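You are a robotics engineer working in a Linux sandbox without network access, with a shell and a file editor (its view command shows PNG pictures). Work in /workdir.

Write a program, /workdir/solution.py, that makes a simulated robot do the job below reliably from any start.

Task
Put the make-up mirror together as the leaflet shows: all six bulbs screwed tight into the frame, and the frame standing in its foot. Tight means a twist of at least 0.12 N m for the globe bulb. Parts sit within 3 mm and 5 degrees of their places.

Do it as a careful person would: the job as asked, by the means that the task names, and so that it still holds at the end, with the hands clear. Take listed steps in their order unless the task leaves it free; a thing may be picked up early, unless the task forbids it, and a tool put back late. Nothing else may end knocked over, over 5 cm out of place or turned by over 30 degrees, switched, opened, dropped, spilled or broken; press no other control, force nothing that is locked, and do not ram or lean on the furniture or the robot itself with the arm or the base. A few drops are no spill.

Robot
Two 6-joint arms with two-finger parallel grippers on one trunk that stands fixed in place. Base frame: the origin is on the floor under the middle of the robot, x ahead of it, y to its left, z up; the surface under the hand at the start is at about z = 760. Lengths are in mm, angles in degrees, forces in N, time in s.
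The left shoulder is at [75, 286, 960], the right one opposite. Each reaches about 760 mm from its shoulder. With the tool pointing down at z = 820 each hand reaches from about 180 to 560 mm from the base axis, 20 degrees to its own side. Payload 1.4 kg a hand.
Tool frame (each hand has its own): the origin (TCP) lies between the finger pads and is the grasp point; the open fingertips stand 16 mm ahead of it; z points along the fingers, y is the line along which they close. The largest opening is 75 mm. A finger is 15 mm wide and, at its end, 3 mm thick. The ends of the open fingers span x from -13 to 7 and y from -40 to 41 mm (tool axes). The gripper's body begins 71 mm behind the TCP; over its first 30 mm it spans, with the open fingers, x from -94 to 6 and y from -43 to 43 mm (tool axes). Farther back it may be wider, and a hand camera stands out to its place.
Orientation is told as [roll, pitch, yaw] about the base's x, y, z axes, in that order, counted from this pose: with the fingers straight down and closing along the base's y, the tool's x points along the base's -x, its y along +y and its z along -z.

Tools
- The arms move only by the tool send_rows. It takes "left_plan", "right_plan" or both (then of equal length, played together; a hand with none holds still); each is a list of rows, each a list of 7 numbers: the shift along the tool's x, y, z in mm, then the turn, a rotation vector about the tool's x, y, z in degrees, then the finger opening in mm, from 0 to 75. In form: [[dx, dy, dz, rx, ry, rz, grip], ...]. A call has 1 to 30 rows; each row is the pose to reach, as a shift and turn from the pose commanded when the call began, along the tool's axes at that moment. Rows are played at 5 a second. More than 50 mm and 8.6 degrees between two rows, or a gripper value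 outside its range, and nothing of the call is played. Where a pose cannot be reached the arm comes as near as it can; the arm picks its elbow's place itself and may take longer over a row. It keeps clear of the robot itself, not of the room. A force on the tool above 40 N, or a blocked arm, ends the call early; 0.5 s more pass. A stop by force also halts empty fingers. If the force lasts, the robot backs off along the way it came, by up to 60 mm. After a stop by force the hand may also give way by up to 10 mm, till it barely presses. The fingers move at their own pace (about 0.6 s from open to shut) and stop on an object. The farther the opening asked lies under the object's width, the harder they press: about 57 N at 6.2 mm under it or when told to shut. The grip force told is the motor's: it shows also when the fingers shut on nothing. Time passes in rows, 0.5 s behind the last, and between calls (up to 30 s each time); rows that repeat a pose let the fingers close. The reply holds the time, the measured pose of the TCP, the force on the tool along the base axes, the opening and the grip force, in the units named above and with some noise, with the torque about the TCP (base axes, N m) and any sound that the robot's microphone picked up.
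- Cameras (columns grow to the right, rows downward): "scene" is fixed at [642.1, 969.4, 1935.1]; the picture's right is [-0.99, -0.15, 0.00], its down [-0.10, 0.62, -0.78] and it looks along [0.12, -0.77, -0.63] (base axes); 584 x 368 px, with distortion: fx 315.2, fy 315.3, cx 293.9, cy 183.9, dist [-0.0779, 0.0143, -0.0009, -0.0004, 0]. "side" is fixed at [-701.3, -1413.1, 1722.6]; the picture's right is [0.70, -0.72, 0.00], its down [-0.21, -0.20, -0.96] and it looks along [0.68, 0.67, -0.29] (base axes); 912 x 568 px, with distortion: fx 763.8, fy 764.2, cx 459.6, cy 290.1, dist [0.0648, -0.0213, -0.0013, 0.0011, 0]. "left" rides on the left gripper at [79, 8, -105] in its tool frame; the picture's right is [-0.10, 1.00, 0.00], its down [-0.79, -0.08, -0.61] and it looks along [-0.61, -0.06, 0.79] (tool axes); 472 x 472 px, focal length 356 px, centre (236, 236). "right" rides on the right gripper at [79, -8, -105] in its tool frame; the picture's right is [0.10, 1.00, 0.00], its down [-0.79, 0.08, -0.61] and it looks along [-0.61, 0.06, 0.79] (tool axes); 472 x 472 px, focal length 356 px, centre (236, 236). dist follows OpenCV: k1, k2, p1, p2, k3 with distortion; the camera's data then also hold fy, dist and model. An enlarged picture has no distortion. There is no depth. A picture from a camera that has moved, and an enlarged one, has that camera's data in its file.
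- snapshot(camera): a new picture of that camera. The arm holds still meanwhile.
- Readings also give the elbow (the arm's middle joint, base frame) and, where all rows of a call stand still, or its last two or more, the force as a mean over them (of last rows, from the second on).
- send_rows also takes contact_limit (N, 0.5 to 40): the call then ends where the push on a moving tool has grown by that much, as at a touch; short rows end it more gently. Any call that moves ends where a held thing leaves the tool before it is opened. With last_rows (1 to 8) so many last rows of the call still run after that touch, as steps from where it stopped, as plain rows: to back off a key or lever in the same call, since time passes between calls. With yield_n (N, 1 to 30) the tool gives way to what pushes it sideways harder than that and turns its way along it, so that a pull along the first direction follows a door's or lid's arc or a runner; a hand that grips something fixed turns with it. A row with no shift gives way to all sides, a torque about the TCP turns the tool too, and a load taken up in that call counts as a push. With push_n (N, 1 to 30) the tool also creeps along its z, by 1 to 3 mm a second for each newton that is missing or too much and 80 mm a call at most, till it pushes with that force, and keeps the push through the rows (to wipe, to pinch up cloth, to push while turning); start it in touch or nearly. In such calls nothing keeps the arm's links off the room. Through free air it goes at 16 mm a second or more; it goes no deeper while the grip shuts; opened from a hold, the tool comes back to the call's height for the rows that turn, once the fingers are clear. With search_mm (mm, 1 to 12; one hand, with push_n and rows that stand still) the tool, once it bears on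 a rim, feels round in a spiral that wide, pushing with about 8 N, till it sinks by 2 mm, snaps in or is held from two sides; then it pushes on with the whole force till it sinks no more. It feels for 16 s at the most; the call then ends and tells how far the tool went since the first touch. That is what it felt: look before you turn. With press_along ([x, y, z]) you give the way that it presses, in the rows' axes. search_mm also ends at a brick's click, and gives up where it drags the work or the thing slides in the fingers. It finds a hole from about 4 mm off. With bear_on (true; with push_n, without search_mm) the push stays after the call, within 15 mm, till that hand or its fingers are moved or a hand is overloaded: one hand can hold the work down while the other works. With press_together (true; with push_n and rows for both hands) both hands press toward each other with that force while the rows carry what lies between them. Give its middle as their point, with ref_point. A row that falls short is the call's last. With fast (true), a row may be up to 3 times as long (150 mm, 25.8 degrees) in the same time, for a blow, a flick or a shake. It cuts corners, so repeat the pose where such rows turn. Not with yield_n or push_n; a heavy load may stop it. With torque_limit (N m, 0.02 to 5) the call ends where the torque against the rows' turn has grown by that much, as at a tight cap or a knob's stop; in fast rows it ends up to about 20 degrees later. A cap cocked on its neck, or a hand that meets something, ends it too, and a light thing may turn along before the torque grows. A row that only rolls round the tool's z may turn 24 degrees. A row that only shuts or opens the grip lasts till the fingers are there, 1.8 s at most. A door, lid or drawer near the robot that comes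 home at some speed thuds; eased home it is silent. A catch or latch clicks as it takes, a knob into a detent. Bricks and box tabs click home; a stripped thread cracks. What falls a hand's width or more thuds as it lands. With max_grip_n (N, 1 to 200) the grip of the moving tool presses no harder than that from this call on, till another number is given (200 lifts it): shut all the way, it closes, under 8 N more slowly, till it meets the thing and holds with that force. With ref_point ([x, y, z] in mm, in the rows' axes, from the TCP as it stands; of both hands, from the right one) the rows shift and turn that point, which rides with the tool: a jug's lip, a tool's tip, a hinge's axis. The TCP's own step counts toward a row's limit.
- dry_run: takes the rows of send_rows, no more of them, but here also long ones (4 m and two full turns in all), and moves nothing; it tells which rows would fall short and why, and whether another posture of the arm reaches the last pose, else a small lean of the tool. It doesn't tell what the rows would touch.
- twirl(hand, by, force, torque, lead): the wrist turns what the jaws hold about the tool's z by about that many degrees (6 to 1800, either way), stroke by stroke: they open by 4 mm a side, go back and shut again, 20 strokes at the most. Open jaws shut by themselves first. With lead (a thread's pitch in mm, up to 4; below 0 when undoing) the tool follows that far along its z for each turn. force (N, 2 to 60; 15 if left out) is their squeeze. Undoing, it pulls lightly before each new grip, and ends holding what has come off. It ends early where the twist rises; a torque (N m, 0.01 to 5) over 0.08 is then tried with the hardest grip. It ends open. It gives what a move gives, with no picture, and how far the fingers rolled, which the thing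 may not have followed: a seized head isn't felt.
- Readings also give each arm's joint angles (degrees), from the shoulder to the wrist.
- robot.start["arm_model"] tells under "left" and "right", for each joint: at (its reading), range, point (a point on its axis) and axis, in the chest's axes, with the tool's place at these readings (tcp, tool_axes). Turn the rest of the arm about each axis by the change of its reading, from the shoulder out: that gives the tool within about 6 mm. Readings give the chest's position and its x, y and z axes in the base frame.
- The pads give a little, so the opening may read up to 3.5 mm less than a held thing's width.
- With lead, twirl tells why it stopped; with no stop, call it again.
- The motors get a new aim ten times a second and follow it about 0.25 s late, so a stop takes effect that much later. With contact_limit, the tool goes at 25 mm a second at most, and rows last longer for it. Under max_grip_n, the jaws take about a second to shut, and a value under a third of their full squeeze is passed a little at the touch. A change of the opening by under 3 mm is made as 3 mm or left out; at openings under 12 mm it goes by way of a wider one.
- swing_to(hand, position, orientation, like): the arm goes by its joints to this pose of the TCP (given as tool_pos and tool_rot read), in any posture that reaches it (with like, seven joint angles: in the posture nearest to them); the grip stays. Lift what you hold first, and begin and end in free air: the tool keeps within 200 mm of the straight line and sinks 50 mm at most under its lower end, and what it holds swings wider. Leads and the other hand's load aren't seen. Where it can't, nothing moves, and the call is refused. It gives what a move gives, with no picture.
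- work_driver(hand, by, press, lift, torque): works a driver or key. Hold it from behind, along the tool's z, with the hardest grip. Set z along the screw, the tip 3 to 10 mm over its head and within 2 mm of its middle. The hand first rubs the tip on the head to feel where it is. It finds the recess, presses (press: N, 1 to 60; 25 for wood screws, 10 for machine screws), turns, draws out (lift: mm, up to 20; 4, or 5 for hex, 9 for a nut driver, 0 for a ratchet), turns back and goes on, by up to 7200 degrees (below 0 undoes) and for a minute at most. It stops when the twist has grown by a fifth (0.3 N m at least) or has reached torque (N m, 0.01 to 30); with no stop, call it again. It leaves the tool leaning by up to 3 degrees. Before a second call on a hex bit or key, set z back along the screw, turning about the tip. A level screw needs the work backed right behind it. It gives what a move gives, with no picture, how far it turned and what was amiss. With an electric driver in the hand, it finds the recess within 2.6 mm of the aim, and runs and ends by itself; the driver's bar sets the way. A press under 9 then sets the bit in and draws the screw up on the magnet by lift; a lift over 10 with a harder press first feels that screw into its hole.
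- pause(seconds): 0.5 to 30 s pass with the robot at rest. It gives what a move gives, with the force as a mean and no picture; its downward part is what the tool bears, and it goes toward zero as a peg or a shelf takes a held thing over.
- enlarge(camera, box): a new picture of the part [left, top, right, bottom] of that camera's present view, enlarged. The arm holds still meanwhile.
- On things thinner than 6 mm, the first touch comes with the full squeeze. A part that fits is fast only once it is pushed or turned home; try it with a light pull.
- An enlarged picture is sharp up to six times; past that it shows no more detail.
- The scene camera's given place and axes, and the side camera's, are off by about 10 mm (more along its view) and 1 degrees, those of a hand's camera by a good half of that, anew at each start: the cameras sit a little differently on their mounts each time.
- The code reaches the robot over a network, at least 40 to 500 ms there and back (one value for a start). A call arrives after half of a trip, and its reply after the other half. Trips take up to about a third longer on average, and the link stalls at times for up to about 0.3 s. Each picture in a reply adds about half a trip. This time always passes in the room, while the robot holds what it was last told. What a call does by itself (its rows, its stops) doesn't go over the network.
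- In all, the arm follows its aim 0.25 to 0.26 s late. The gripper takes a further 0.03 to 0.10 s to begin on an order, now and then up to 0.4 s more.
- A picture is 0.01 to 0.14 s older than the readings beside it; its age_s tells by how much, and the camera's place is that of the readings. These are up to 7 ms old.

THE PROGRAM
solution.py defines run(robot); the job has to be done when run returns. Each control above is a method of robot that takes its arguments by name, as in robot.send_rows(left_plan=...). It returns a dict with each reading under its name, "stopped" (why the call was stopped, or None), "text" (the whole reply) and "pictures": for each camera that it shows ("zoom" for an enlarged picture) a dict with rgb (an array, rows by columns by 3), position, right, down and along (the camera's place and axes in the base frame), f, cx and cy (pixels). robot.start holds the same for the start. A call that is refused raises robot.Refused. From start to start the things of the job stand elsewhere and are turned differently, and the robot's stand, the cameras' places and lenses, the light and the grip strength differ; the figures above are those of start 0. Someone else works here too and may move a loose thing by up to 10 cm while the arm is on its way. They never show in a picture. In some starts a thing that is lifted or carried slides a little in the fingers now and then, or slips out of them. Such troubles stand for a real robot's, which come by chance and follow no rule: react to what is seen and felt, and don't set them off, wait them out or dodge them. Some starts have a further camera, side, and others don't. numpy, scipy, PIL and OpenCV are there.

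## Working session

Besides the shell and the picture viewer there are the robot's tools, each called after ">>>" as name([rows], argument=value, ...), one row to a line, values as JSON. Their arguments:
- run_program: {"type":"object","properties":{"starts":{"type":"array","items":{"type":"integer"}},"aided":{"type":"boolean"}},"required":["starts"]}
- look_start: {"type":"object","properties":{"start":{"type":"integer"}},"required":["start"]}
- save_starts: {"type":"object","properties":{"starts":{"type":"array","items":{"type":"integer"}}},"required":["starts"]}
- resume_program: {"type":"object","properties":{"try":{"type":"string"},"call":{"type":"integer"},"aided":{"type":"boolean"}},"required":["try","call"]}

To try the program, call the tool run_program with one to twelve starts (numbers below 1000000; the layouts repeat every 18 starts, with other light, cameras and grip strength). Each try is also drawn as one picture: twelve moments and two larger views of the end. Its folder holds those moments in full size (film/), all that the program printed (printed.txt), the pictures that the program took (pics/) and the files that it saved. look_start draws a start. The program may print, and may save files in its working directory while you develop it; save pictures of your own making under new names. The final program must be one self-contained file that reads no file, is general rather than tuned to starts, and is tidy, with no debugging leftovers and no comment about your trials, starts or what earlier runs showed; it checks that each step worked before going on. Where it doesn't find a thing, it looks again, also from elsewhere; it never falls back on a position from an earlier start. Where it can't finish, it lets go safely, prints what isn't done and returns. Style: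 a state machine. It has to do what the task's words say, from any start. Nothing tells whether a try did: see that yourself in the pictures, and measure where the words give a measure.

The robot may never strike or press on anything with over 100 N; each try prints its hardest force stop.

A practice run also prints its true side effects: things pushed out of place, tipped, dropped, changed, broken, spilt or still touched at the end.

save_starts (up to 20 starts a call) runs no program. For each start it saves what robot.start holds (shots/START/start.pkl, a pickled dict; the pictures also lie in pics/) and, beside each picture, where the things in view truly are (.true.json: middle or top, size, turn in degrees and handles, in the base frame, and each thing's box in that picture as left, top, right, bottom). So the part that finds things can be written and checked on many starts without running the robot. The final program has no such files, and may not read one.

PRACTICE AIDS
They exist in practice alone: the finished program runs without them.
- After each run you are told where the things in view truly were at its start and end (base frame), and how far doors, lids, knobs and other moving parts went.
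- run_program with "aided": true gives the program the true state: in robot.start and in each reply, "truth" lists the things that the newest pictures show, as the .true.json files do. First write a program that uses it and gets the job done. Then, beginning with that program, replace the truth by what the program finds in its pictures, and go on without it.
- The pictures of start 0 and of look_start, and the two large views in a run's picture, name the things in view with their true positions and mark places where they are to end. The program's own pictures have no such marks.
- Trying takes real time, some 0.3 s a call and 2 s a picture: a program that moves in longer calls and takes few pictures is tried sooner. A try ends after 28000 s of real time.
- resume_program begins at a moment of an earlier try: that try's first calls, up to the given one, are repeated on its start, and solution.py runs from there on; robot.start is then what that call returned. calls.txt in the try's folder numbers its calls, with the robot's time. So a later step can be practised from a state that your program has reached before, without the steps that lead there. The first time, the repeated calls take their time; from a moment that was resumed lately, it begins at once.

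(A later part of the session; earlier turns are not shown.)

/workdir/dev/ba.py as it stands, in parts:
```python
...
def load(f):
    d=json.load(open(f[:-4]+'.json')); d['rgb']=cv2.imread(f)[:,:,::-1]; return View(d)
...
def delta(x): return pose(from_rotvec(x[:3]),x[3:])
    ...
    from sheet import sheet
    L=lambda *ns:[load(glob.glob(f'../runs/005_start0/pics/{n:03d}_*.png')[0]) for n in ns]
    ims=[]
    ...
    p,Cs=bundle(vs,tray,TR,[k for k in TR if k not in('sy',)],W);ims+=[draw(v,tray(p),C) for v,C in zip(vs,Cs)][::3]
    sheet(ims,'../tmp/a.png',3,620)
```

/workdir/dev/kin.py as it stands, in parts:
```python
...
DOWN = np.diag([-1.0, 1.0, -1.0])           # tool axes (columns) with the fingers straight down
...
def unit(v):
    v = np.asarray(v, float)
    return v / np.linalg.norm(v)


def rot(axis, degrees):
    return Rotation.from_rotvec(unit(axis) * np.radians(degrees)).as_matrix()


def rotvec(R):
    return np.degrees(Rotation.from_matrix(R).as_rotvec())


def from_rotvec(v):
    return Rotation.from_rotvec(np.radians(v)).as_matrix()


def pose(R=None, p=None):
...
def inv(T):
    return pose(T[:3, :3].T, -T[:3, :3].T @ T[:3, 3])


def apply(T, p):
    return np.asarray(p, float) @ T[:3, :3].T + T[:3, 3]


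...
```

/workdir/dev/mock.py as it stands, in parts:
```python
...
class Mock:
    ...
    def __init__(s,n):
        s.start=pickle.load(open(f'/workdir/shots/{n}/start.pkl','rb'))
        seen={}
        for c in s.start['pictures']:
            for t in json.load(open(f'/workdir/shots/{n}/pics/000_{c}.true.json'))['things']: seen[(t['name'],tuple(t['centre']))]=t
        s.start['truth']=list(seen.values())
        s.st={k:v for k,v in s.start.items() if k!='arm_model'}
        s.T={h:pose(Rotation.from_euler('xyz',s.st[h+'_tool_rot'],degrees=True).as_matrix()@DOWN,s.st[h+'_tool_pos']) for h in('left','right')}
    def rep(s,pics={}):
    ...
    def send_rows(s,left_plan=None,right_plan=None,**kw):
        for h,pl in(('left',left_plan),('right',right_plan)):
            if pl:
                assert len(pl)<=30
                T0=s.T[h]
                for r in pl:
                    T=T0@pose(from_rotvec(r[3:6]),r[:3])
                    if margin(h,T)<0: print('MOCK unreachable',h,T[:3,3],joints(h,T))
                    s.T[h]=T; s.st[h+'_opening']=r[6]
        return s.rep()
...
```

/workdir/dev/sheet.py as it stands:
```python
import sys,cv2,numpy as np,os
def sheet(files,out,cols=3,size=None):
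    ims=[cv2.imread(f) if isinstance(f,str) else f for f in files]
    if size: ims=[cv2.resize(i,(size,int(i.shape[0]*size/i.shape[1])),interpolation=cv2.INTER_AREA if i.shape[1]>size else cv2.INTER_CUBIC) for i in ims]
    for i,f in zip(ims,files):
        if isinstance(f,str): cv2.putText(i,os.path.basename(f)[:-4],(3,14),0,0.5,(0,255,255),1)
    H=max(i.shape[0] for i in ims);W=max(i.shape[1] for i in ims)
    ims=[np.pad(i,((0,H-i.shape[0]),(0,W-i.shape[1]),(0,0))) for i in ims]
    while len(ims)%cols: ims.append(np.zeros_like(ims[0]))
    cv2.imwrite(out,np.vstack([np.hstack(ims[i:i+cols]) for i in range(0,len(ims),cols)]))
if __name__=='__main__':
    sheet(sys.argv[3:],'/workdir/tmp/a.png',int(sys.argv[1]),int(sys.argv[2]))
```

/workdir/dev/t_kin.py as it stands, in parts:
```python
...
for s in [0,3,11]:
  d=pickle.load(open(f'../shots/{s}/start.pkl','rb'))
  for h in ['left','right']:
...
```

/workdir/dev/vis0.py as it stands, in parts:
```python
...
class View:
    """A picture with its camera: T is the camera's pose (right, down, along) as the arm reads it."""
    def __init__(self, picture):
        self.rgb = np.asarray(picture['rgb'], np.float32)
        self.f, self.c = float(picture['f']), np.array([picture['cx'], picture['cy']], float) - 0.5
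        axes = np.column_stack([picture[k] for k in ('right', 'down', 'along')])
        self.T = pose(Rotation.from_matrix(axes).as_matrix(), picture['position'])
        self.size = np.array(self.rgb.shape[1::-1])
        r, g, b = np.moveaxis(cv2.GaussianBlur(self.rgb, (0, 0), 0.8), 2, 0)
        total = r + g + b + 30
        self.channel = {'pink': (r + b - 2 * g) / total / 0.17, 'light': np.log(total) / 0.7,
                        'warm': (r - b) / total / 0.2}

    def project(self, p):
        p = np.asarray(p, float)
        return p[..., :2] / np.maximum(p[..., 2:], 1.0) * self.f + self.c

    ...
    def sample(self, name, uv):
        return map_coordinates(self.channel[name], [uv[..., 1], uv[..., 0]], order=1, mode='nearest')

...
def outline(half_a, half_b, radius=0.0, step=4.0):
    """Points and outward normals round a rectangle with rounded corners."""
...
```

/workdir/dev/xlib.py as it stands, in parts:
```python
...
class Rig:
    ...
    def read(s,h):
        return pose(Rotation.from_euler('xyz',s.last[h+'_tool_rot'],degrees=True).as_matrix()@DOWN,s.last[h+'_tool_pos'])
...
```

View /workdir/tmp/a.png

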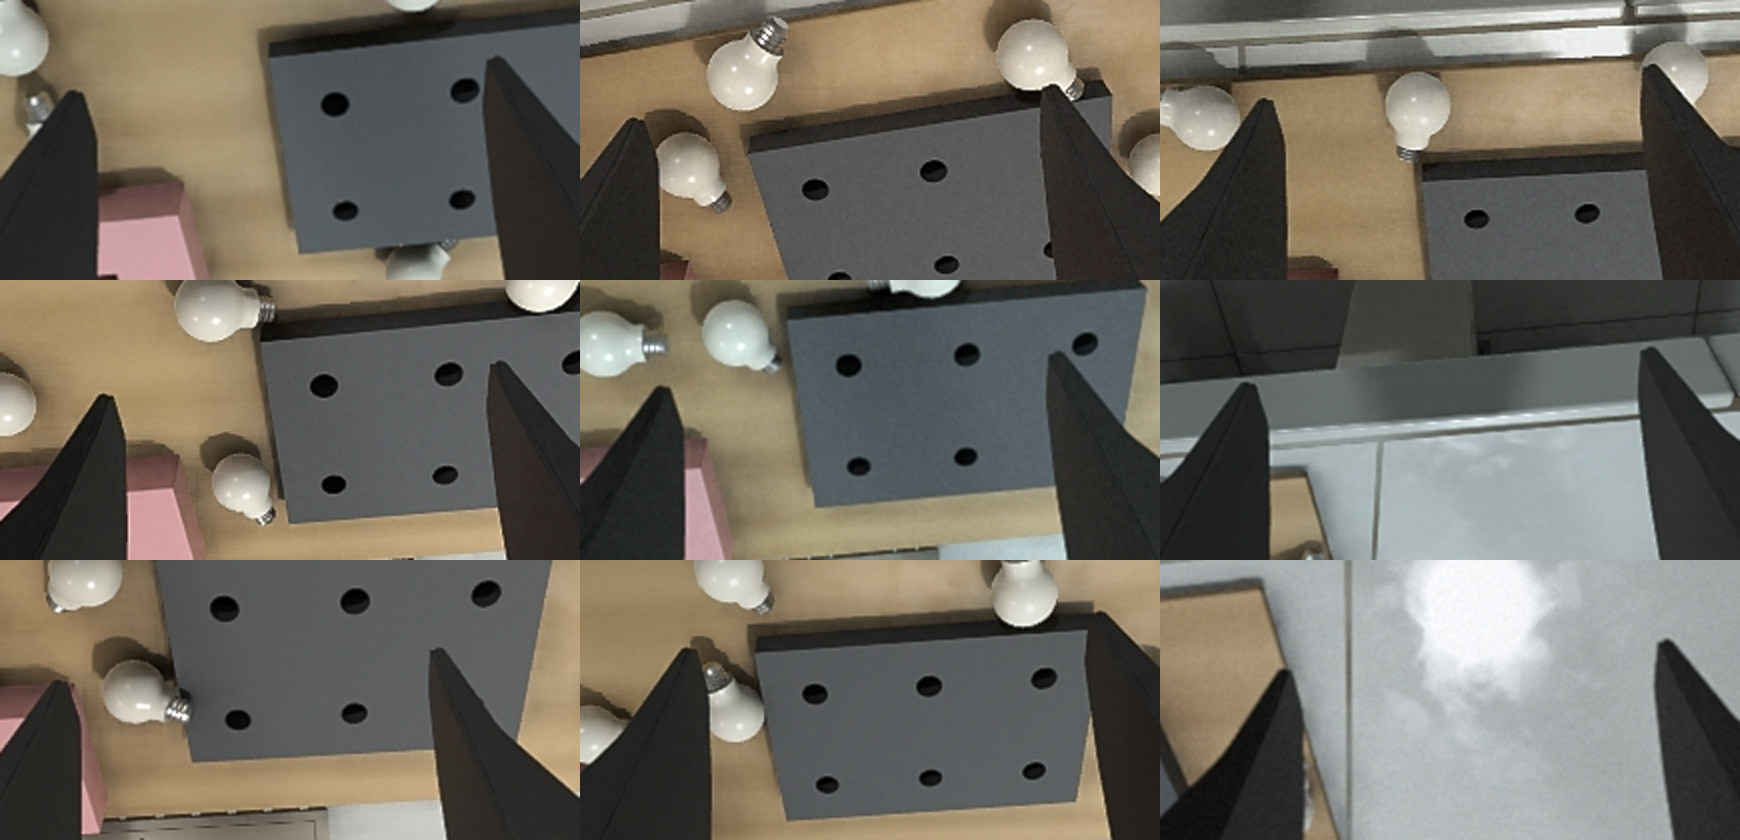

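```bash
cd /workdir/dev; cat > fing.py <<'E'
from ba import *
import pickle
from scipy.sparse import lil_matrix
def mount(h):
    s=1 if h=='left' else -1
    return s
items=[]
def toolpose(d,h): return pose(Rotation.from_euler('xyz',d[h+'_tool_rot'],degrees=True).as_matrix()@DOWN,d[h+'_tool_pos'])
K={'left':[],'right':[]}
for s in range(18):
    d=pickle.load(open(f'../shots/{s}/start.pkl','rb'))
    for h in K:
        v=View(d['pictures'][h]); K[h].append(inv(toolpose(d,h))@v.T); items.append([v,h,d[h+'_opening'],(s,h)])
for h in K:
    a=np.array(K[h]); print(h,a[:,:3,3].mean(0),a[:,:3,3].std(0)); m=Rotation.from_matrix(a[:,:3,:3]).mean(); print(m.as_rotvec(degrees=True).round(3).tolist(),np.std((m.inv()*Rotation.from_matrix(a[:,:3,:3])).as_rotvec(degrees=True),0)); K[h]=pose(m.as_matrix(),a[:,:3,3].mean(0))
for h,ns in(('right',(23,25,27,30)),('left',(56,58,61,63))):
    for n,o in zip(ns,(60.1,45,34,19.9)): items.append([load(glob.glob(f'../runs/005_start0/pics/{n:03d}_*.png')[0]),h,o,(0,h)])
P0=np.array([[-45,0,-25],[-7,0,16],[2,0,16],[2,2.5,16],[5,9,-10]],float)
def model(P,o):
    F=[];T=[];N=[]
    for s in(-1,1):
        Q=(P+[0,o/2,0])*[1,s,1]
        for i,c in enumerate((16,4,2,12)):
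            for t in (np.arange(c)+1)/(c+1):
                F.append(Q[i]+(Q[i+1]-Q[i])*t);T.append(unit(Q[i+1]-Q[i])*s)
    return np.array(F),np.array(T)
def pr(v,M,C):
    uv=v.project(apply(C,M[0]));t=v.project(apply(C,M[0]+M[1]*.1))-uv;n=np.c_[t[:,1],-t[:,0]]
    return uv,n/np.linalg.norm(n,axis=1,keepdims=True)
def srch(v,M,C,rng):
    uv,n=pr(v,M,C); s=np.arange(-rng-2,rng+2.01,.5); pts=uv[:,None]+n[:,None]*s[None,:,None]
    prof=np.exp(v.sample('light',pts)*.7)
    g=(prof[:,4:]-prof[:,:-4]);ss=s[2:-2]
    rel=g/prof[:,:-4].clip(100)**1.5*10
    k=np.argmax(g*(1-.3*(ss/rng)**2)*(prof[:,:-4]<prof.min(1,keepdims=True)+.45*(prof.max(1,keepdims=True)-prof.min(1,keepdims=True))),1).clip(1,len(ss)-2); i=np.arange(len(k))
    a,b,c=g[i,k-1],g[i,k],g[i,k+1]
    off=ss[k]+.5*np.clip(.5*(a-c)/np.minimum(a-2*b+c,-1e-6),-1,1)
    return uv+n*off[:,None],n,(b>30)&(b>=a)&(b>=c)
def crs(v,M,C):
    g=np.arange(-14,14.1,1.);sh=np.stack(np.meshgrid(g,g,g[::2]),-1).reshape(-1,3)
    uv,n=pr(v,M,C); p=v.project(apply(C,M[0])[None]+sh[:,None])
    L=v.channel['light']
    a=np.round(p-n*2.5).astype(int).clip(0,471);b=np.round(p+n*2.5).astype(int).clip(0,471)
    sc=np.clip(L[b[...,1],b[...,0]]-L[a[...,1],a[...,0]],-.3,.7).sum(1)
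    return sh[sc.argmax()]
keys=sorted(set(i[3] for i in items)); D={}
for v,h,o,k in items:
    if k not in D: D[k]=np.r_[0,0,0,crs(v,model(P0,o),inv(K[h]))]
P=P0
for rng in(8,6,4,3,2,2):
    S=[srch(v,model(P,o),delta(D[k])@inv(K[h]),rng) for v,h,o,k in items]
    def res(x):
        Q=x[:15].reshape(5,3);out=[];Ms={}
        for (v,h,o,k),(hit,n,ok) in zip(items,S):
            if o not in Ms: Ms[o]=model(Q,o)
            d=x[15+6*keys.index(k):][:6]
            r=((pr(v,Ms[o],delta(d)@inv(K[h]))[0]-hit)*n).sum(1)[ok]/.5; c=rng*.5
            out.append(np.sign(r)*c*np.sqrt(np.log1p((r/c)**2)))
        for i in range(len(keys)): out.append(x[15+6*i:][:6]/[.4,.4,.4,4,4,4])
        out.append((Q-P0).ravel()/8); out.append([(Q[0,2]+25)*10,(Q[4,2]+10)*10,(Q[2,2]-16)*0])
        return np.concatenate(out)
    x0=np.r_[P.ravel(),np.concatenate([D[k] for k in keys])]
    J=lil_matrix((len(res(x0)),len(x0)));J[:,:15]=1;r0=0
    for (v,h,o,k),(hit,n,ok) in zip(items,S):
        J[r0:r0+ok.sum(),15+6*keys.index(k):21+6*keys.index(k)]=1;r0+=ok.sum()
    for i in range(len(keys)): J[r0:r0+6,15+6*i:21+6*i]=1;r0+=6
    r=least_squares(res,x0,jac_sparsity=J,max_nfev=12,x_scale='jac')
    P=r.x[:15].reshape(5,3);D={k:r.x[15+6*i:][:6] for i,k in enumerate(keys)}
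print(P,np.median(abs(r.fun))*.5);a=np.array(list(D.values()));print(a.mean(0),a.std(0));print(a[:10])
from sheet import sheet
ims=[]
for v,h,o,k in items[0:12:3]+items[-3::2]:
    im=cv2.resize(v.rgb.astype(np.uint8)[140:340,80:400,::-1],None,fx=2,fy=2,interpolation=cv2.INTER_CUBIC)
    uv=pr(v,model(P,o),delta(D[k])@inv(K[h]))[0]-[80,140]
    for p in uv: cv2.circle(im,tuple(((p*2+.5)*8).astype(int)),8,(0,255,0),-1,cv2.LINE_AA,3)
    ims.append(im)
sheet(ims,'../tmp/a.png',2)
E
time python3 fing.py
```

```text
left [  78.49    7.58 -102.92] [2.48 0.67 3.4 ]
[-28.469, -31.374, 91.764] [0.06 0.03 0.06]
right [  79.2    -7.77 -104.48] [0.53 0.32 0.14]
[-30.602, -27.719, 81.086] [0.07 0.05 0.05]
[[-42.62   1.54 -25.  ]
 [ -7.65  -0.23  15.36]
 [  4.05   0.37  18.  ]
 [  5.62   2.62  17.27]
 [  5.45   7.58 -10.  ]] 0.11094594741702477
[-0.    0.02 -0.04 -0.62 -0.06 -0.06] [0.19 0.18 0.3  3.06 2.59 6.56]
[[  0.44  -0.23   0.29  -1.04  -1.75  -7.7 ]
 [  0.04   0.15  -0.13   1.46  -1.03   4.38]
 [ -0.02  -0.12  -0.53   0.74  -4.49  -8.5 ]
 [ -0.05  -0.13  -0.21   2.25   0.97  -4.06]
 [  0.15   0.01   0.14  -5.77   2.37  -6.1 ]
 [  0.09  -0.02   0.1    1.33  -1.24  -8.87]
 [  0.31   0.46   0.17   3.13  -1.97   7.3 ]
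 [ -0.19   0.33  -0.47   1.23   2.74  -6.43]
 [  0.11   0.06  -0.18   0.87  -2.62   4.18]
 [  0.06  -0.07  -0.21  -0.32   0.4  -11.43]]
real	0m17.258s
user	0m16.243s
sys	0m0.961s
```

View /workdir/tmp/a.png

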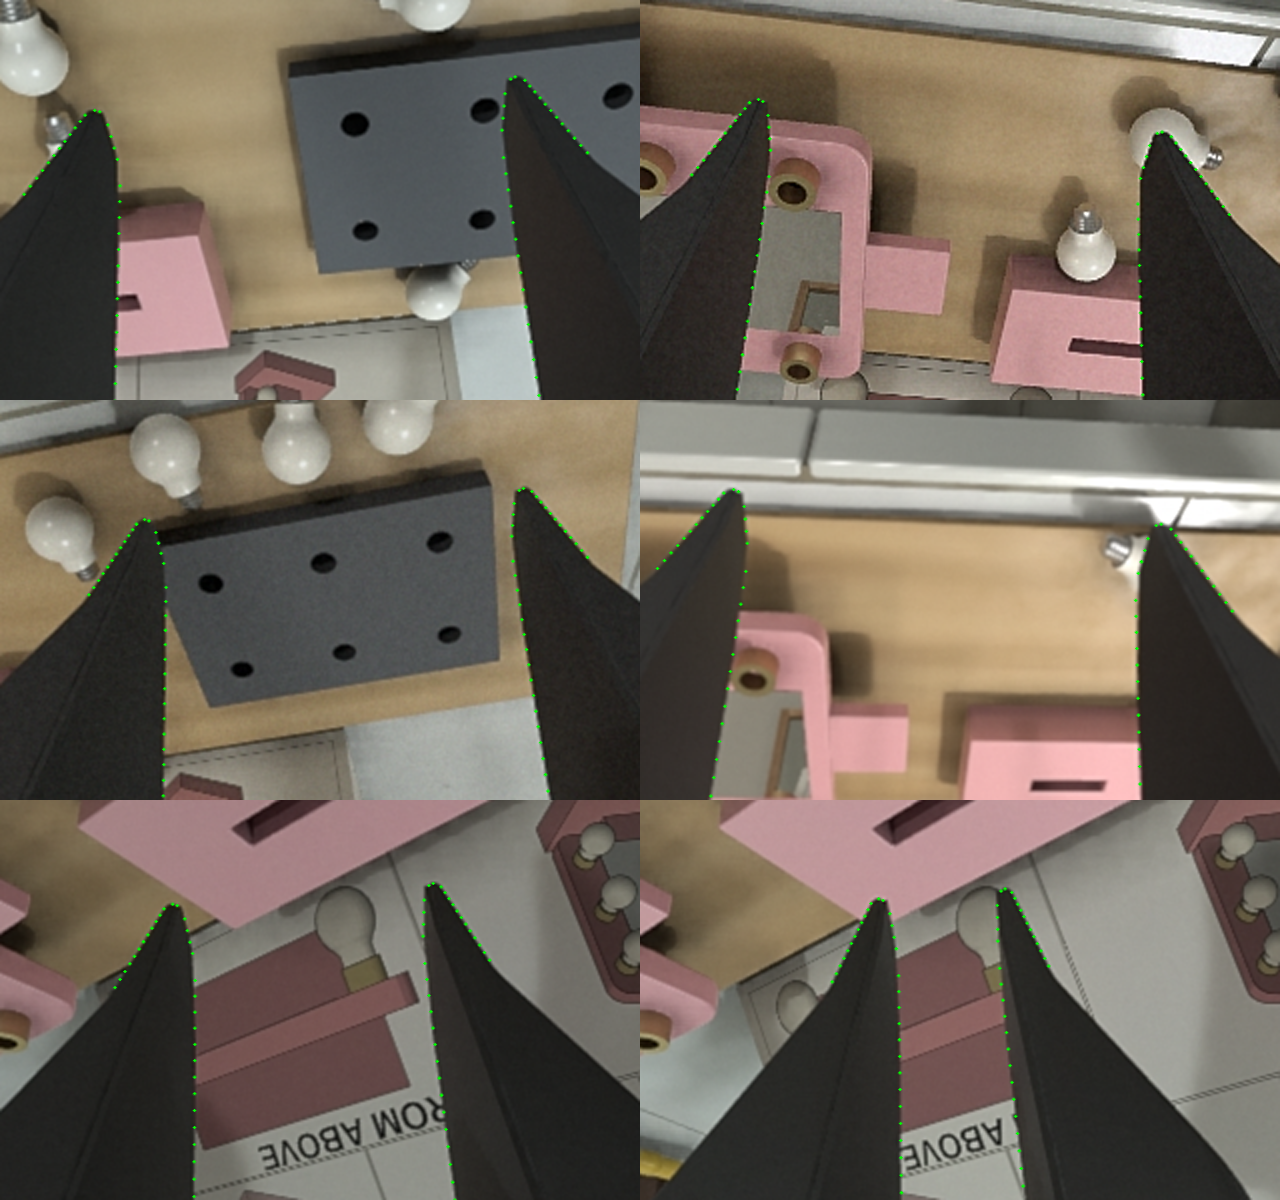

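```bash
cd /workdir/dev; cat > vis.py <<'E'
import cv2
from scipy.ndimage import map_coordinates

# ---------------------------------------------------------------- pictures

def colour(name, rgb):
    """How pink, warm or light a colour is, scaled so that the kit's edges make a step of about 1."""
    r, g, b = rgb[..., 0], rgb[..., 1], rgb[..., 2]
    total = r + g + b + 30
    if name == 'pink':
        return (r + b - 2 * g) / total / 0.15
    if name == 'warm':
        return (r - b) / total / 0.18
    return np.log(total) / 0.7


class View:
    """One picture; points are given in its camera's axes (right, down, along)."""

    def __init__(self, picture):
        self.rgb = cv2.GaussianBlur(np.asarray(picture['rgb'], np.float32), (0, 0), 0.7)
        self.f, self.c = float(picture['f']), np.array([picture['cx'], picture['cy']], float) - 0.5
        axes = np.column_stack([picture[k] for k in ('right', 'down', 'along')])
        self.told = pose(Rotation.from_matrix(axes).as_matrix(), picture['position'])
        self.size = np.array(self.rgb.shape[1::-1])
        self.hidden = np.zeros(self.rgb.shape[:2], np.uint8)

    def project(self, p):
        p = np.asarray(p, float)
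        return p[..., :2] / np.maximum(p[..., 2:], 1.0) * self.f + self.c

    def ray(self, uv):
        uv = np.asarray(uv, float)
        d = np.concatenate([(uv - self.c) / self.f, np.ones(uv.shape[:-1] + (1,))], -1)
        return d / np.linalg.norm(d, axis=-1, keepdims=True)

    def sample(self, uv):
        at = [uv[..., 1], uv[..., 0]]
        return np.stack([map_coordinates(self.rgb[..., k], at, order=1, mode='nearest') for k in range(3)], -1)

    def lookup(self, image, uv):
        ij = np.clip(np.round(uv).astype(int), 0, self.size - 1)
        return image[ij[..., 1], ij[..., 0]]

    def shows(self, uv):
        inside = ((uv > 3) & (uv < self.size - 4)).all(-1)
        return inside & (self.lookup(self.hidden, uv) == 0)

    def hide(self, points):
        """Marks the convex hull of these points as covered by something else."""
        hull = cv2.convexHull(np.clip(self.project(points), -9000, 9000).astype(np.int32))
        cv2.fillConvexPoly(self.hidden, hull, 1)
        cv2.polylines(self.hidden, [hull], True, 1, 7)


# ---------------------------------------------------------------- edge models

class Edges:
    """Points on a thing's edges, with outward normal and tangent. Where the wall between a
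    point and its twin at the back faces the camera, the twin makes the outline."""

    def __init__(self, front, back, normal, tangent, channel, sign):
        self.front, self.back, self.normal, self.tangent = front, back, normal, tangent
        self.channel, self.sign = np.broadcast_to(channel, len(front)), np.broadcast_to(sign, len(front))

    def __add__(self, other):
        return Edges(*[np.concatenate([a, b]) for a, b in zip(vars(self).values(), vars(other).values())])

    def only(self, keep):
        return Edges(*[a[keep] for a in vars(self).values()])

    def seen_from(self, eye):
        wall = ((eye - self.front) * self.normal).sum(1) > 0
        return np.where(wall[:, None], self.back, self.front), self.normal, self.tangent


def prism(centre, half, radius, axis, front, back, channel, sign, step=4.0):
    """Edges of a rounded rectangle drawn out along an axis; sign tells whether the channel is
    higher (1) or lower (-1) inside it."""
    points, normals = [], []
    for k in range(4):
        n = np.array([np.cos(k * np.pi / 2), np.sin(k * np.pi / 2)])
        t = np.array([-n[1], n[0]])
        out, along = half[k % 2], half[1 - k % 2] - radius
        count = int(2 * along / step)
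        for s in (np.arange(count) + 0.5) / max(count, 1) * 2 - 1:
            points.append(n * out + t * s * along)
            normals.append(n)
        count = int(radius * np.pi / 2 / step + 0.5)
        for a in (np.arange(count) + 0.5) / max(count, 1) * np.pi / 2:
            m = n * np.cos(a) + t * np.sin(a)
            points.append(n * (out - radius) + t * along + m * radius)
            normals.append(m)
    points, normals = np.array(points) + centre, np.insert(normals, axis, 0, 1)
    return Edges(np.insert(points, axis, front, 1), np.insert(points, axis, back, 1), normals,
                 np.cross(np.eye(3)[axis], normals), channel, sign)


def image_edges(view, model, C):
    """The model's points in the camera's axes and in the picture, with their normals there."""
    points, normal, tangent = model.seen_from(inv(C)[:3, 3])
    P = apply(C, points)
    uv = view.project(P)
    t = view.project(P + 0.1 * tangent @ C[:3, :3].T) - uv
    n = np.column_stack([-t[:, 1], t[:, 0]]) / (np.linalg.norm(t, axis=1, keepdims=True) + 1e-12)
    n *= np.sign(((view.project(P + 0.1 * normal @ C[:3, :3].T) - uv) * n).sum(1))[:, None]
    return P, uv, n


def step_strength(model, inner, outer):
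    """How well pairs of colours fit the inside and outside of the model's edges."""
    strength = np.zeros(inner.shape[:-1])
    for name in set(model.channel):
        m = model.channel == name
        if name == 'any':
            strength[m] = np.linalg.norm(inner[m] - outer[m], axis=-1) / 90
        else:
            strength[m] = colour(name, inner[m]) - colour(name, outer[m])
    return strength * model.sign.reshape((-1,) + (1,) * (strength.ndim - 1))


def find_edges(view, model, uv, n, reach):
    """Offsets along the normals n to the nearest fitting edge, and which of them were found."""
    s = np.arange(-reach - 5, reach + 5.01, 0.5)
    profile = view.sample(uv[:, None] + n[:, None] * s[None, :, None])
    strength = step_strength(model, profile[:, 5:-15], profile[:, 15:-5])
    k = np.argmax(np.minimum(strength, 1.3 + 0.1 * strength) * (1 - 0.5 * (s[10:-10] / reach) ** 2), 1)
    i = np.arange(len(k))
    change = profile[i, k + 5] - profile[i, k + 15]
    window = (profile[i[:, None], k[:, None] + np.arange(4, 17)] * change[:, None]).sum(-1)
    slope = window[:, :-2] - window[:, 2:]
    j = np.clip(np.argmax(slope, 1), 1, 9)
    a, b, c = slope[i, j - 1], slope[i, j], slope[i, j + 1]
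    offset = s[k + 5 + j] + 0.5 * np.clip(0.5 * (a - c) / np.minimum(a - 2 * b + c, -1e-6), -1, 1)
    found = (strength[i, k] > 0.22) & (b >= a) & (b >= c) & view.shows(uv + n * offset[:, None])
    return offset, found


class Fit:
    """A model's pose C in the camera's axes; share of its visible edge points that the picture
    bears out, their count, and the covariance of turn (degrees) and shift (mm)."""

    def __init__(self, C, share, count, covariance):
        self.C, self.share, self.count, self.covariance = C, share, count, covariance


def refine(views, model, C, reaches=(10, 7, 5, 3, 2), spread=(8, 30), expected=None):
    """Fits the model's pose to the edges in pictures taken from one place."""
    expected = C if expected is None else expected
    prior = np.diag(1 / np.repeat(np.asarray(spread, float), 3) ** 2)
    for reach in reaches:
        rows, offsets, visible = [], [], 0
        for view in views:
            P, uv, n = image_edges(view, model, C)
            offset, found = find_edges(view, model, uv, n, reach)
            shown = view.shows(uv) & (P[:, 2] > 20)
            g = np.column_stack([n, -(n * P[:, :2]).sum(1) / P[:, 2]]) * view.f / P[:, 2:]
            rows.append(np.hstack([np.cross(P - C[:3, 3], g) * np.pi / 180, g])[found & shown])
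            offsets.append(offset[found & shown])
            visible += shown.sum()
        J, r = np.vstack(rows), np.concatenate(offsets)
        back = np.concatenate([rotvec(expected[:3, :3] @ C[:3, :3].T), expected[:3, 3] - C[:3, 3]])
        x = np.zeros(6)
        for scale in (1, 0.6, 0.4, 0.3, 0.3):
            w = 1 / (1 + ((r - J @ x) / (scale * reach)) ** 2) ** 2
            H = J.T @ (J * w[:, None]) + prior
            x = np.linalg.solve(H, J.T @ (w * r) + prior @ back)
        C = pose(from_rotvec(x[:3]) @ C[:3, :3], C[:3, 3] + x[3:])
    count = int((abs(r - J @ x) < 1.2).sum())
    return Fit(C, count / max(visible, 1), count, np.linalg.inv(H))


def edge_score(view, model, C, shifts, gap=3):
    """How well the model's outline, moved by each of the shifts in the picture, meets edges."""
    _, uv, n = image_edges(view, model, C)
    score = np.zeros(len(shifts))
    for name in set(model.channel):
        m = model.channel == name
        image = cv2.GaussianBlur(colour(name, view.rgb), (0, 0), gap / 2)
        at = uv[m] + shifts[:, None]
        step = (view.lookup(image, at - gap * n[m]) - view.lookup(image, at + gap * n[m])) * model.sign[m]
        score += ((np.clip(step, -0.1, 0.5) - 0.1) * view.shows(at)).sum(1)
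    return score


def locate(view, model, C, pixels=45, rolls=(-6, -3, 0, 3, 6)):
    """Finds a model whose pose in the camera's axes is known roughly."""
    grid = np.arange(-pixels, pixels + 1, 3.0)
    shifts = np.stack(np.meshgrid(grid, grid), -1).reshape(-1, 2)
    sparse = model.only(np.arange(len(model.front)) % 2 == 0)
    starts = []
    for roll in rolls:
        turned = pose(rot(C[:3, 3], roll)) @ C
        score = edge_score(view, sparse, turned, shifts)
        middle = np.clip(image_edges(view, sparse, turned)[1].mean(0), 0, view.size)
        swing = np.cross(view.ray(middle), view.ray(middle + shifts[score.argmax()]))
        starts.append((score.max(), pose(from_rotvec(np.degrees(swing))) @ turned))
    starts.sort(key=lambda s: -s[0])
    return max((refine([view], model, C0, expected=C) for _, C0 in starts[:2]), key=lambda fit: fit.count)


# ---------------------------------------------------------------- the kit

TABLE_Z, BOARD_Z = 760.0, 769.0
FOOT_HEIGHT = 32.0
FACE_X, MOUTH_X, TONGUE_END = -8.0, -21.0, -150.0
SOCKETS = [np.array([MOUTH_X, y, z]) for z in (-70.0, 0.0, 70.0) for y in (68.0, -68.0)]
GLOBE, CAP_END = 17.0, 34.0


def frame_edges():
    """The frame in its own axes: x into the sockets, z from the tongue to the top."""
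    plate = prism((0, 0), (90, 105), 17, 0, -7.2, 7.2, 'pink', 1)
    tongue = prism((0, -135.5), (24.8, 15), 0, 0, -5.4, 5.4, 'pink', 1)
    edges = (plate.only((plate.normal[:, 2] > -0.5) | (abs(plate.front[:, 1]) > 36))
             + tongue.only(tongue.normal[:, 2] < 0.5)
             + prism((0, 0), (47.5, 91.3), 0, 0, -8.1, -8.1, 'pink', -1))
    for _, y, z in SOCKETS:
        edges += prism((y, z), (11.1, 11.1), 11.1, 0, MOUTH_X, FACE_X, 'pink', -1)
        edges += prism((y, z), (6.6, 6.6), 6.6, 0, MOUTH_X, MOUTH_X, 'light', -1, step=3)
    return edges


def foot_edges():
    """The foot, with its origin under the middle of the slot, which runs along y."""
    return (prism((0, 0), (45, 70), 0, 2, FOOT_HEIGHT - 0.5, 0.5, 'pink', 1, step=3)
            + prism((0, 0), (6.4, 25.4), 0, 2, FOOT_HEIGHT - 1, FOOT_HEIGHT - 1, 'light', -1, step=2))


def tray_edges():
    edges = prism((0, 0), (61, 90), 0, 2, 18, 0, 'warm', -1)
    for x in (-33.5, 33.5):
        for y in (-62, 0, 62):
            edges += prism((x, y), (6.4, 6.4), 6.4, 2, 18, 18, 'light', -1, step=2.5)
    return edges


def finger_edges(opening):
    """The outline of both fingers' ends as the hand's camera sees it, in the tool's axes."""
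    corners = np.array([[-43.2, 1.5, -26], [-8.2, -0.2, 14.4], [3.5, 0.4, 17], [5, 2.6, 16.3], [4.9, 7.6, -11]])
    outward = np.array([[-0.5, -1, 0.5], [0, -1, 0.3], [0.5, 0, 1], [0.2, 1, 0.2]])
    points, normals, tangents = [], [], []
    for side in ([1, 1, 1], [1, -1, 1]):
        for a, b, n, count in zip(corners, corners[1:], outward, (24, 6, 3, 18)):
            for t in np.arange(1, count + 1) / (count + 1):
                points.append((a + (b - a) * t + [0, opening / 2, 0]) * side)
                normals.append(n * side)
                tangents.append(unit(b - a) * side)
    return Edges(np.array(points), np.array(points), np.array(normals), np.array(tangents), 'light', -1)


FRAME, FOOT, TRAY = frame_edges(), foot_edges(), tray_edges()


def fit_fingers(view, opening, C):
    """The tool's true pose in the camera's axes, from the fingers in the picture; C is the told one."""
    model = finger_edges(opening)
    grid = np.arange(-27, 27.1, 1.5)
    shifts = np.stack(np.meshgrid(grid, grid), -1).reshape(-1, 2)
    starts = []
    for depth in range(-14, 15, 2):
        moved = pose(p=(0, 0, depth)) @ C
        score = edge_score(view, model, moved, shifts, gap=2)
        shift = shifts[score.argmax()] * moved[2, 3] / view.f
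        starts.append((score.max(), pose(p=(*shift, 0)) @ moved))
    return refine([view], model, max(starts, key=lambda s: s[0])[1], (4, 3, 2, 2), (0.4, 8), C)
E
cat > t_vis.py <<'E'
from kin import *
exec(open('vis.py').read())
import json,glob,pickle,time
np.set_printoptions(precision=2,suppress=True,linewidth=200)
def load(f):
    d=json.load(open(f[:-4]+'.json')); d['rgb']=cv2.imread(f)[:,:,::-1]; return View(d)
def toolpose(d,h): return pose(Rotation.from_euler('xyz',d[h+'_tool_rot'],degrees=True).as_matrix()@DOWN,d[h+'_tool_pos'])
def draw(v,M,C,k=2):
    im=cv2.resize(v.rgb.astype(np.uint8)[:,:,::-1],None,fx=k,fy=k,interpolation=cv2.INTER_CUBIC)
    _,uv,n=image_edges(v,M,C); off,ok=find_edges(v,M,uv,n,2); ok&=abs(off)<1.2
    for p,o,s in zip(uv,ok,v.shows(uv)): cv2.circle(im,tuple(np.clip((p*k+(k-1)/2)*8,-1e5,1e5).astype(int)),10,(0,255,0) if o else (0,0,255) if s else (255,0,0),-1,cv2.LINE_AA,3)
    return im
if __name__=='__main__':
    for s in range(18):
        d=pickle.load(open(f'../shots/{s}/start.pkl','rb'))
        o=''
        for h in('left','right'):
            v=View(d['pictures'][h]);C=inv(v.told)@toolpose(d,h)
            f=fit_fingers(v,d[h+'_opening'],C)
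            o+=f'{inv(C)[:3,3].round(0)} {f.C[:3,3]-C[:3,3]} {rotvec(f.C[:3,:3]@C[:3,:3].T)} {f.share:.2f} | '
        print(s,o)
    L=lambda *ns:[load(glob.glob(f'../runs/005_start0/pics/{n:03d}_*.png')[0]) for n in ns]
    for vs,M,W in((L(2,4,7,9,11,14),FRAME,pose(np.column_stack([-Z,X,-Y]),(415,-308-22.5,812))),(L(16,20,50,53),FOOT,pose(None,(475,-70,769))),(L(38,40,43,45,47),TRAY,pose(None,(415,160,769)))):
        for v in vs:
            t=time.time();f=locate(v,M,inv(v.told)@W);T=W@inv(f.C);k=[0,0,131]
            print(f'{f.share:.2f}',f.count,rotvec(T[:3,:3]@v.told[:3,:3].T),apply(T,k)-apply(v.told,k),np.sqrt(np.diag(f.covariance)),round(time.time()-t,2))
E
python3 t_vis.py
```

```text
0 [  80.    8. -103.] [-1.01 -4.97 -9.02] [ 0.16 -0.05  0.18] 0.99 | [  78.   -8. -104.] [ 1.72 -1.68  5.05] [ 0.02  0.05 -0.1 ] 1.00 | 
1 [  78.    7. -103.] [ 0.18 -4.56 -8.02] [-0.06 -0.11 -0.64] 0.93 | [  80.   -8. -105.] [ 1.85 -0.45 -4.16] [-0.02 -0.07 -0.22] 1.00 | 
2 [  80.    8. -104.] [-5.56  0.   -7.79] [0.12 0.04 0.09] 0.94 | [  79.   -8. -105.] [ 1.3  -2.2  -7.96] [0.08 0.03 0.08] 0.96 | 
3 [  78.    7. -103.] [ 3.77 -3.4   7.94] [0.1  0.12 0.16] 0.97 | [  80.   -8. -104.] [ 1.68  1.24 -6.25] [-0.04  0.09 -0.43] 0.95 | 
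4 [  80.    9. -104.] [ 2.06 -4.68  2.63] [ 0.04  0.02 -0.1 ] 0.98 | [  79.   -8. -104.] [ -0.23  -0.08 -10.59] [-0.03 -0.02 -0.13] 0.97 | 
5 [  80.    7. -104.] [  4.6    3.06 -11.68] [ 0.23 -0.05 -0.66] 1.00 | [  79.   -7. -104.] [ 0.8  -4.76 -4.45] [ 0.11 -0.01  0.22] 0.95 | 
6 [  80.    7. -104.] [ 0.98 -1.02  0.2 ] [-0.04 -0.05  0.01] 1.00 | [  79.   -7. -104.] [2.35 0.2  2.99] [-0.17  0.08 -0.39] 1.00 | 
7 [  78.    8. -104.] [ 2.08  1.93 -1.28] [-0.12 -0.12 -0.03] 0.98 | [  80.   -8. -104.] [2.01 0.83 1.57] [ 0.05 -0.08 -0.22] 0.92 | 
8 [  78.    8. -104.] [-2.55 -1.27  0.33] [-0.05  0.02 -0.1 ] 1.00 | [  80.   -8. -104.] [-4.73  3.47 10.43] [-0.14  0.03  0.32] 1.00 | 
9 [  78.    7. -104.] [ 0.29  1.85 -1.01] [-0.16  0.13  0.23] 0.98 | [  80.   -8. -104.] [-0.09  0.02 -0.1 ] [ 0.02 -0.02  0.42] 0.97 | 
10 [  78.    7. -103.] [-1.16 -1.82 -1.25] [ 0.01  0.07 -0.1 ] 1.00 | [  79.   -8. -105.] [-5.01 -0.18  3.72] [ 0.06 -0.02  0.33] 0.94 | 
11 [  80.    8. -104.] [-2.07  3.81  5.01] [-0.06  0.01 -0.22] 0.94 | [  79.   -7. -105.] [ 0.01  1.6  -2.54] [-0.06  0.23  0.35] 0.92 | 
12 [  80.    9. -104.] [-7.93 -0.22  5.45] [ 0.04 -0.18 -0.19] 0.98 | [  78.   -8. -104.] [-2.84 -0.47 -3.08] [-0.06  0.07  0.18] 0.94 | 
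13 [  78.    8. -104.] [-4.67  1.31 11.02] [-0.04 -0.03 -0.41] 0.97 | [  80.   -8. -105.] [-0.83 -1.07 -7.6 ] [-0.04 -0.04 -0.54] 0.87 | 
14 [  79.    7. -104.] [ 3.14 -5.29 -4.95] [-0.13 -0.1  -0.28] 0.96 | [  79.   -7. -105.] [-3.45 -4.82 -7.6 ] [ 0.14 -0.02  0.01] 0.84 | 
15 [ 69.   6. -89.] [-3.26 -1.97 11.1 ] [-0.03 -0.01 -0.15] 0.43 | [  79.   -7. -104.] [-2.13  0.12 12.29] [-0.06  0.03  0.01] 0.96 | 
16 [  78.    7. -104.] [ 3.69 -0.66  5.79] [0.1  0.08 0.36] 1.00 | [  80.   -8. -105.] [-2.62 -7.01  0.26] [-0.02  0.03  0.23] 0.96 | 
17 [  78.    7. -104.] [-4.44 -0.42  1.78] [-0.07  0.03 -0.07] 0.96 | [  80.   -8. -104.] [-3.05 -2.23  4.11] [-0.08  0.19  0.05] 0.97 | 
0.92 396 [ 0.8  -0.41  0.41] [-4.   -1.63  6.95] [0.17 0.16 0.1  0.1  0.14 0.32] 0.36
0.88 352 [ 1.36 -0.32  0.59] [-1.02 -4.56  6.14] [0.2  0.18 0.11 0.11 0.16 0.34] 0.35
0.86 396 [ 0.51 -0.42  0.15] [-4.33  0.05  6.  ] [0.18 0.16 0.1  0.11 0.14 0.3 ] 0.36
0.87 389 [ 0.63 -0.31  0.59] [-5.41 -1.54  5.91] [0.11 0.12 0.09 0.1  0.13 0.31] 0.35
0.84 399 [ 0.36 -0.35  0.8 ] [-6.87 -1.29  3.65] [0.08 0.1  0.07 0.11 0.12 0.31] 0.34
0.72 269 [ 1.15 -0.96  0.5 ] [ 1.68 -5.35  4.75] [0.15 0.16 0.13 0.11 0.19 0.43] 0.35
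0.95 190 [1.   0.2  0.27] [-0.45 -6.11  4.46] [0.35 0.34 0.21 0.11 0.17 0.31] 0.14
0.99 211 [-0.02 -0.31  0.6 ] [-5.71 -4.44  3.98] [0.29 0.26 0.18 0.13 0.17 0.47] 0.14
0.98 195 [ 1.65  1.3  -1.52] [ 8.09  5.13 -7.62] [0.26 0.26 0.16 0.1  0.12 0.31] 0.14
0.99 211 [ 1.77  1.24 -1.5 ] [ 9.36  6.84 -8.31] [0.28 0.24 0.17 0.12 0.14 0.45] 0.14
0.84 206 [-0.67  2.33 -1.31] [ 15.46   8.62 -19.15] [0.34 0.31 0.16 0.1  0.14 0.35] 0.15
0.74 167 [ 0.36  1.97 -1.12] [ 11.4   12.35 -19.36] [0.39 0.37 0.17 0.12 0.16 0.53] 0.16
0.89 208 [-0.16  1.87 -1.02] [ 10.71  -0.96 -18.19] [0.36 0.28 0.16 0.1  0.16 0.38] 0.16
0.94 231 [ 0.56  2.11 -1.4 ] [ 18.66   9.55 -17.71] [0.2  0.22 0.13 0.1  0.13 0.34] 0.16
0.95 233 [ 2.4   1.39 -1.51] [ 23.1   11.51 -14.11] [0.13 0.18 0.11 0.11 0.13 0.36] 0.16
```

```bash
cd /workdir/dev; python3 - <<'E'
from t_vis import *
from sheet import sheet
ims=[]
for s,h in((15,'left'),(14,'right'),(13,'right')):
    d=pickle.load(open(f'../shots/{s}/start.pkl','rb'))
    v=View(d['pictures'][h]);C=inv(v.told)@toolpose(d,h)
    f=fit_fingers(v,d[h+'_opening'],C); print(d[h+'_opening'],rotvec(C[:3,:3]),C[:3,3])
    ims.append(draw(v,finger_edges(75),f.C))
sheet(ims,'../tmp/a.png',3,600)
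E
```

```text
75.0 [ 28.5   31.34 -91.85] [  0.36   0.44 112.84]
75.0 [ 30.54  27.66 -81.  ] [ -0.54  -0.94 131.59]
74.9 [ 30.7   27.77 -81.06] [  0.36  -1.03 131.68]
```

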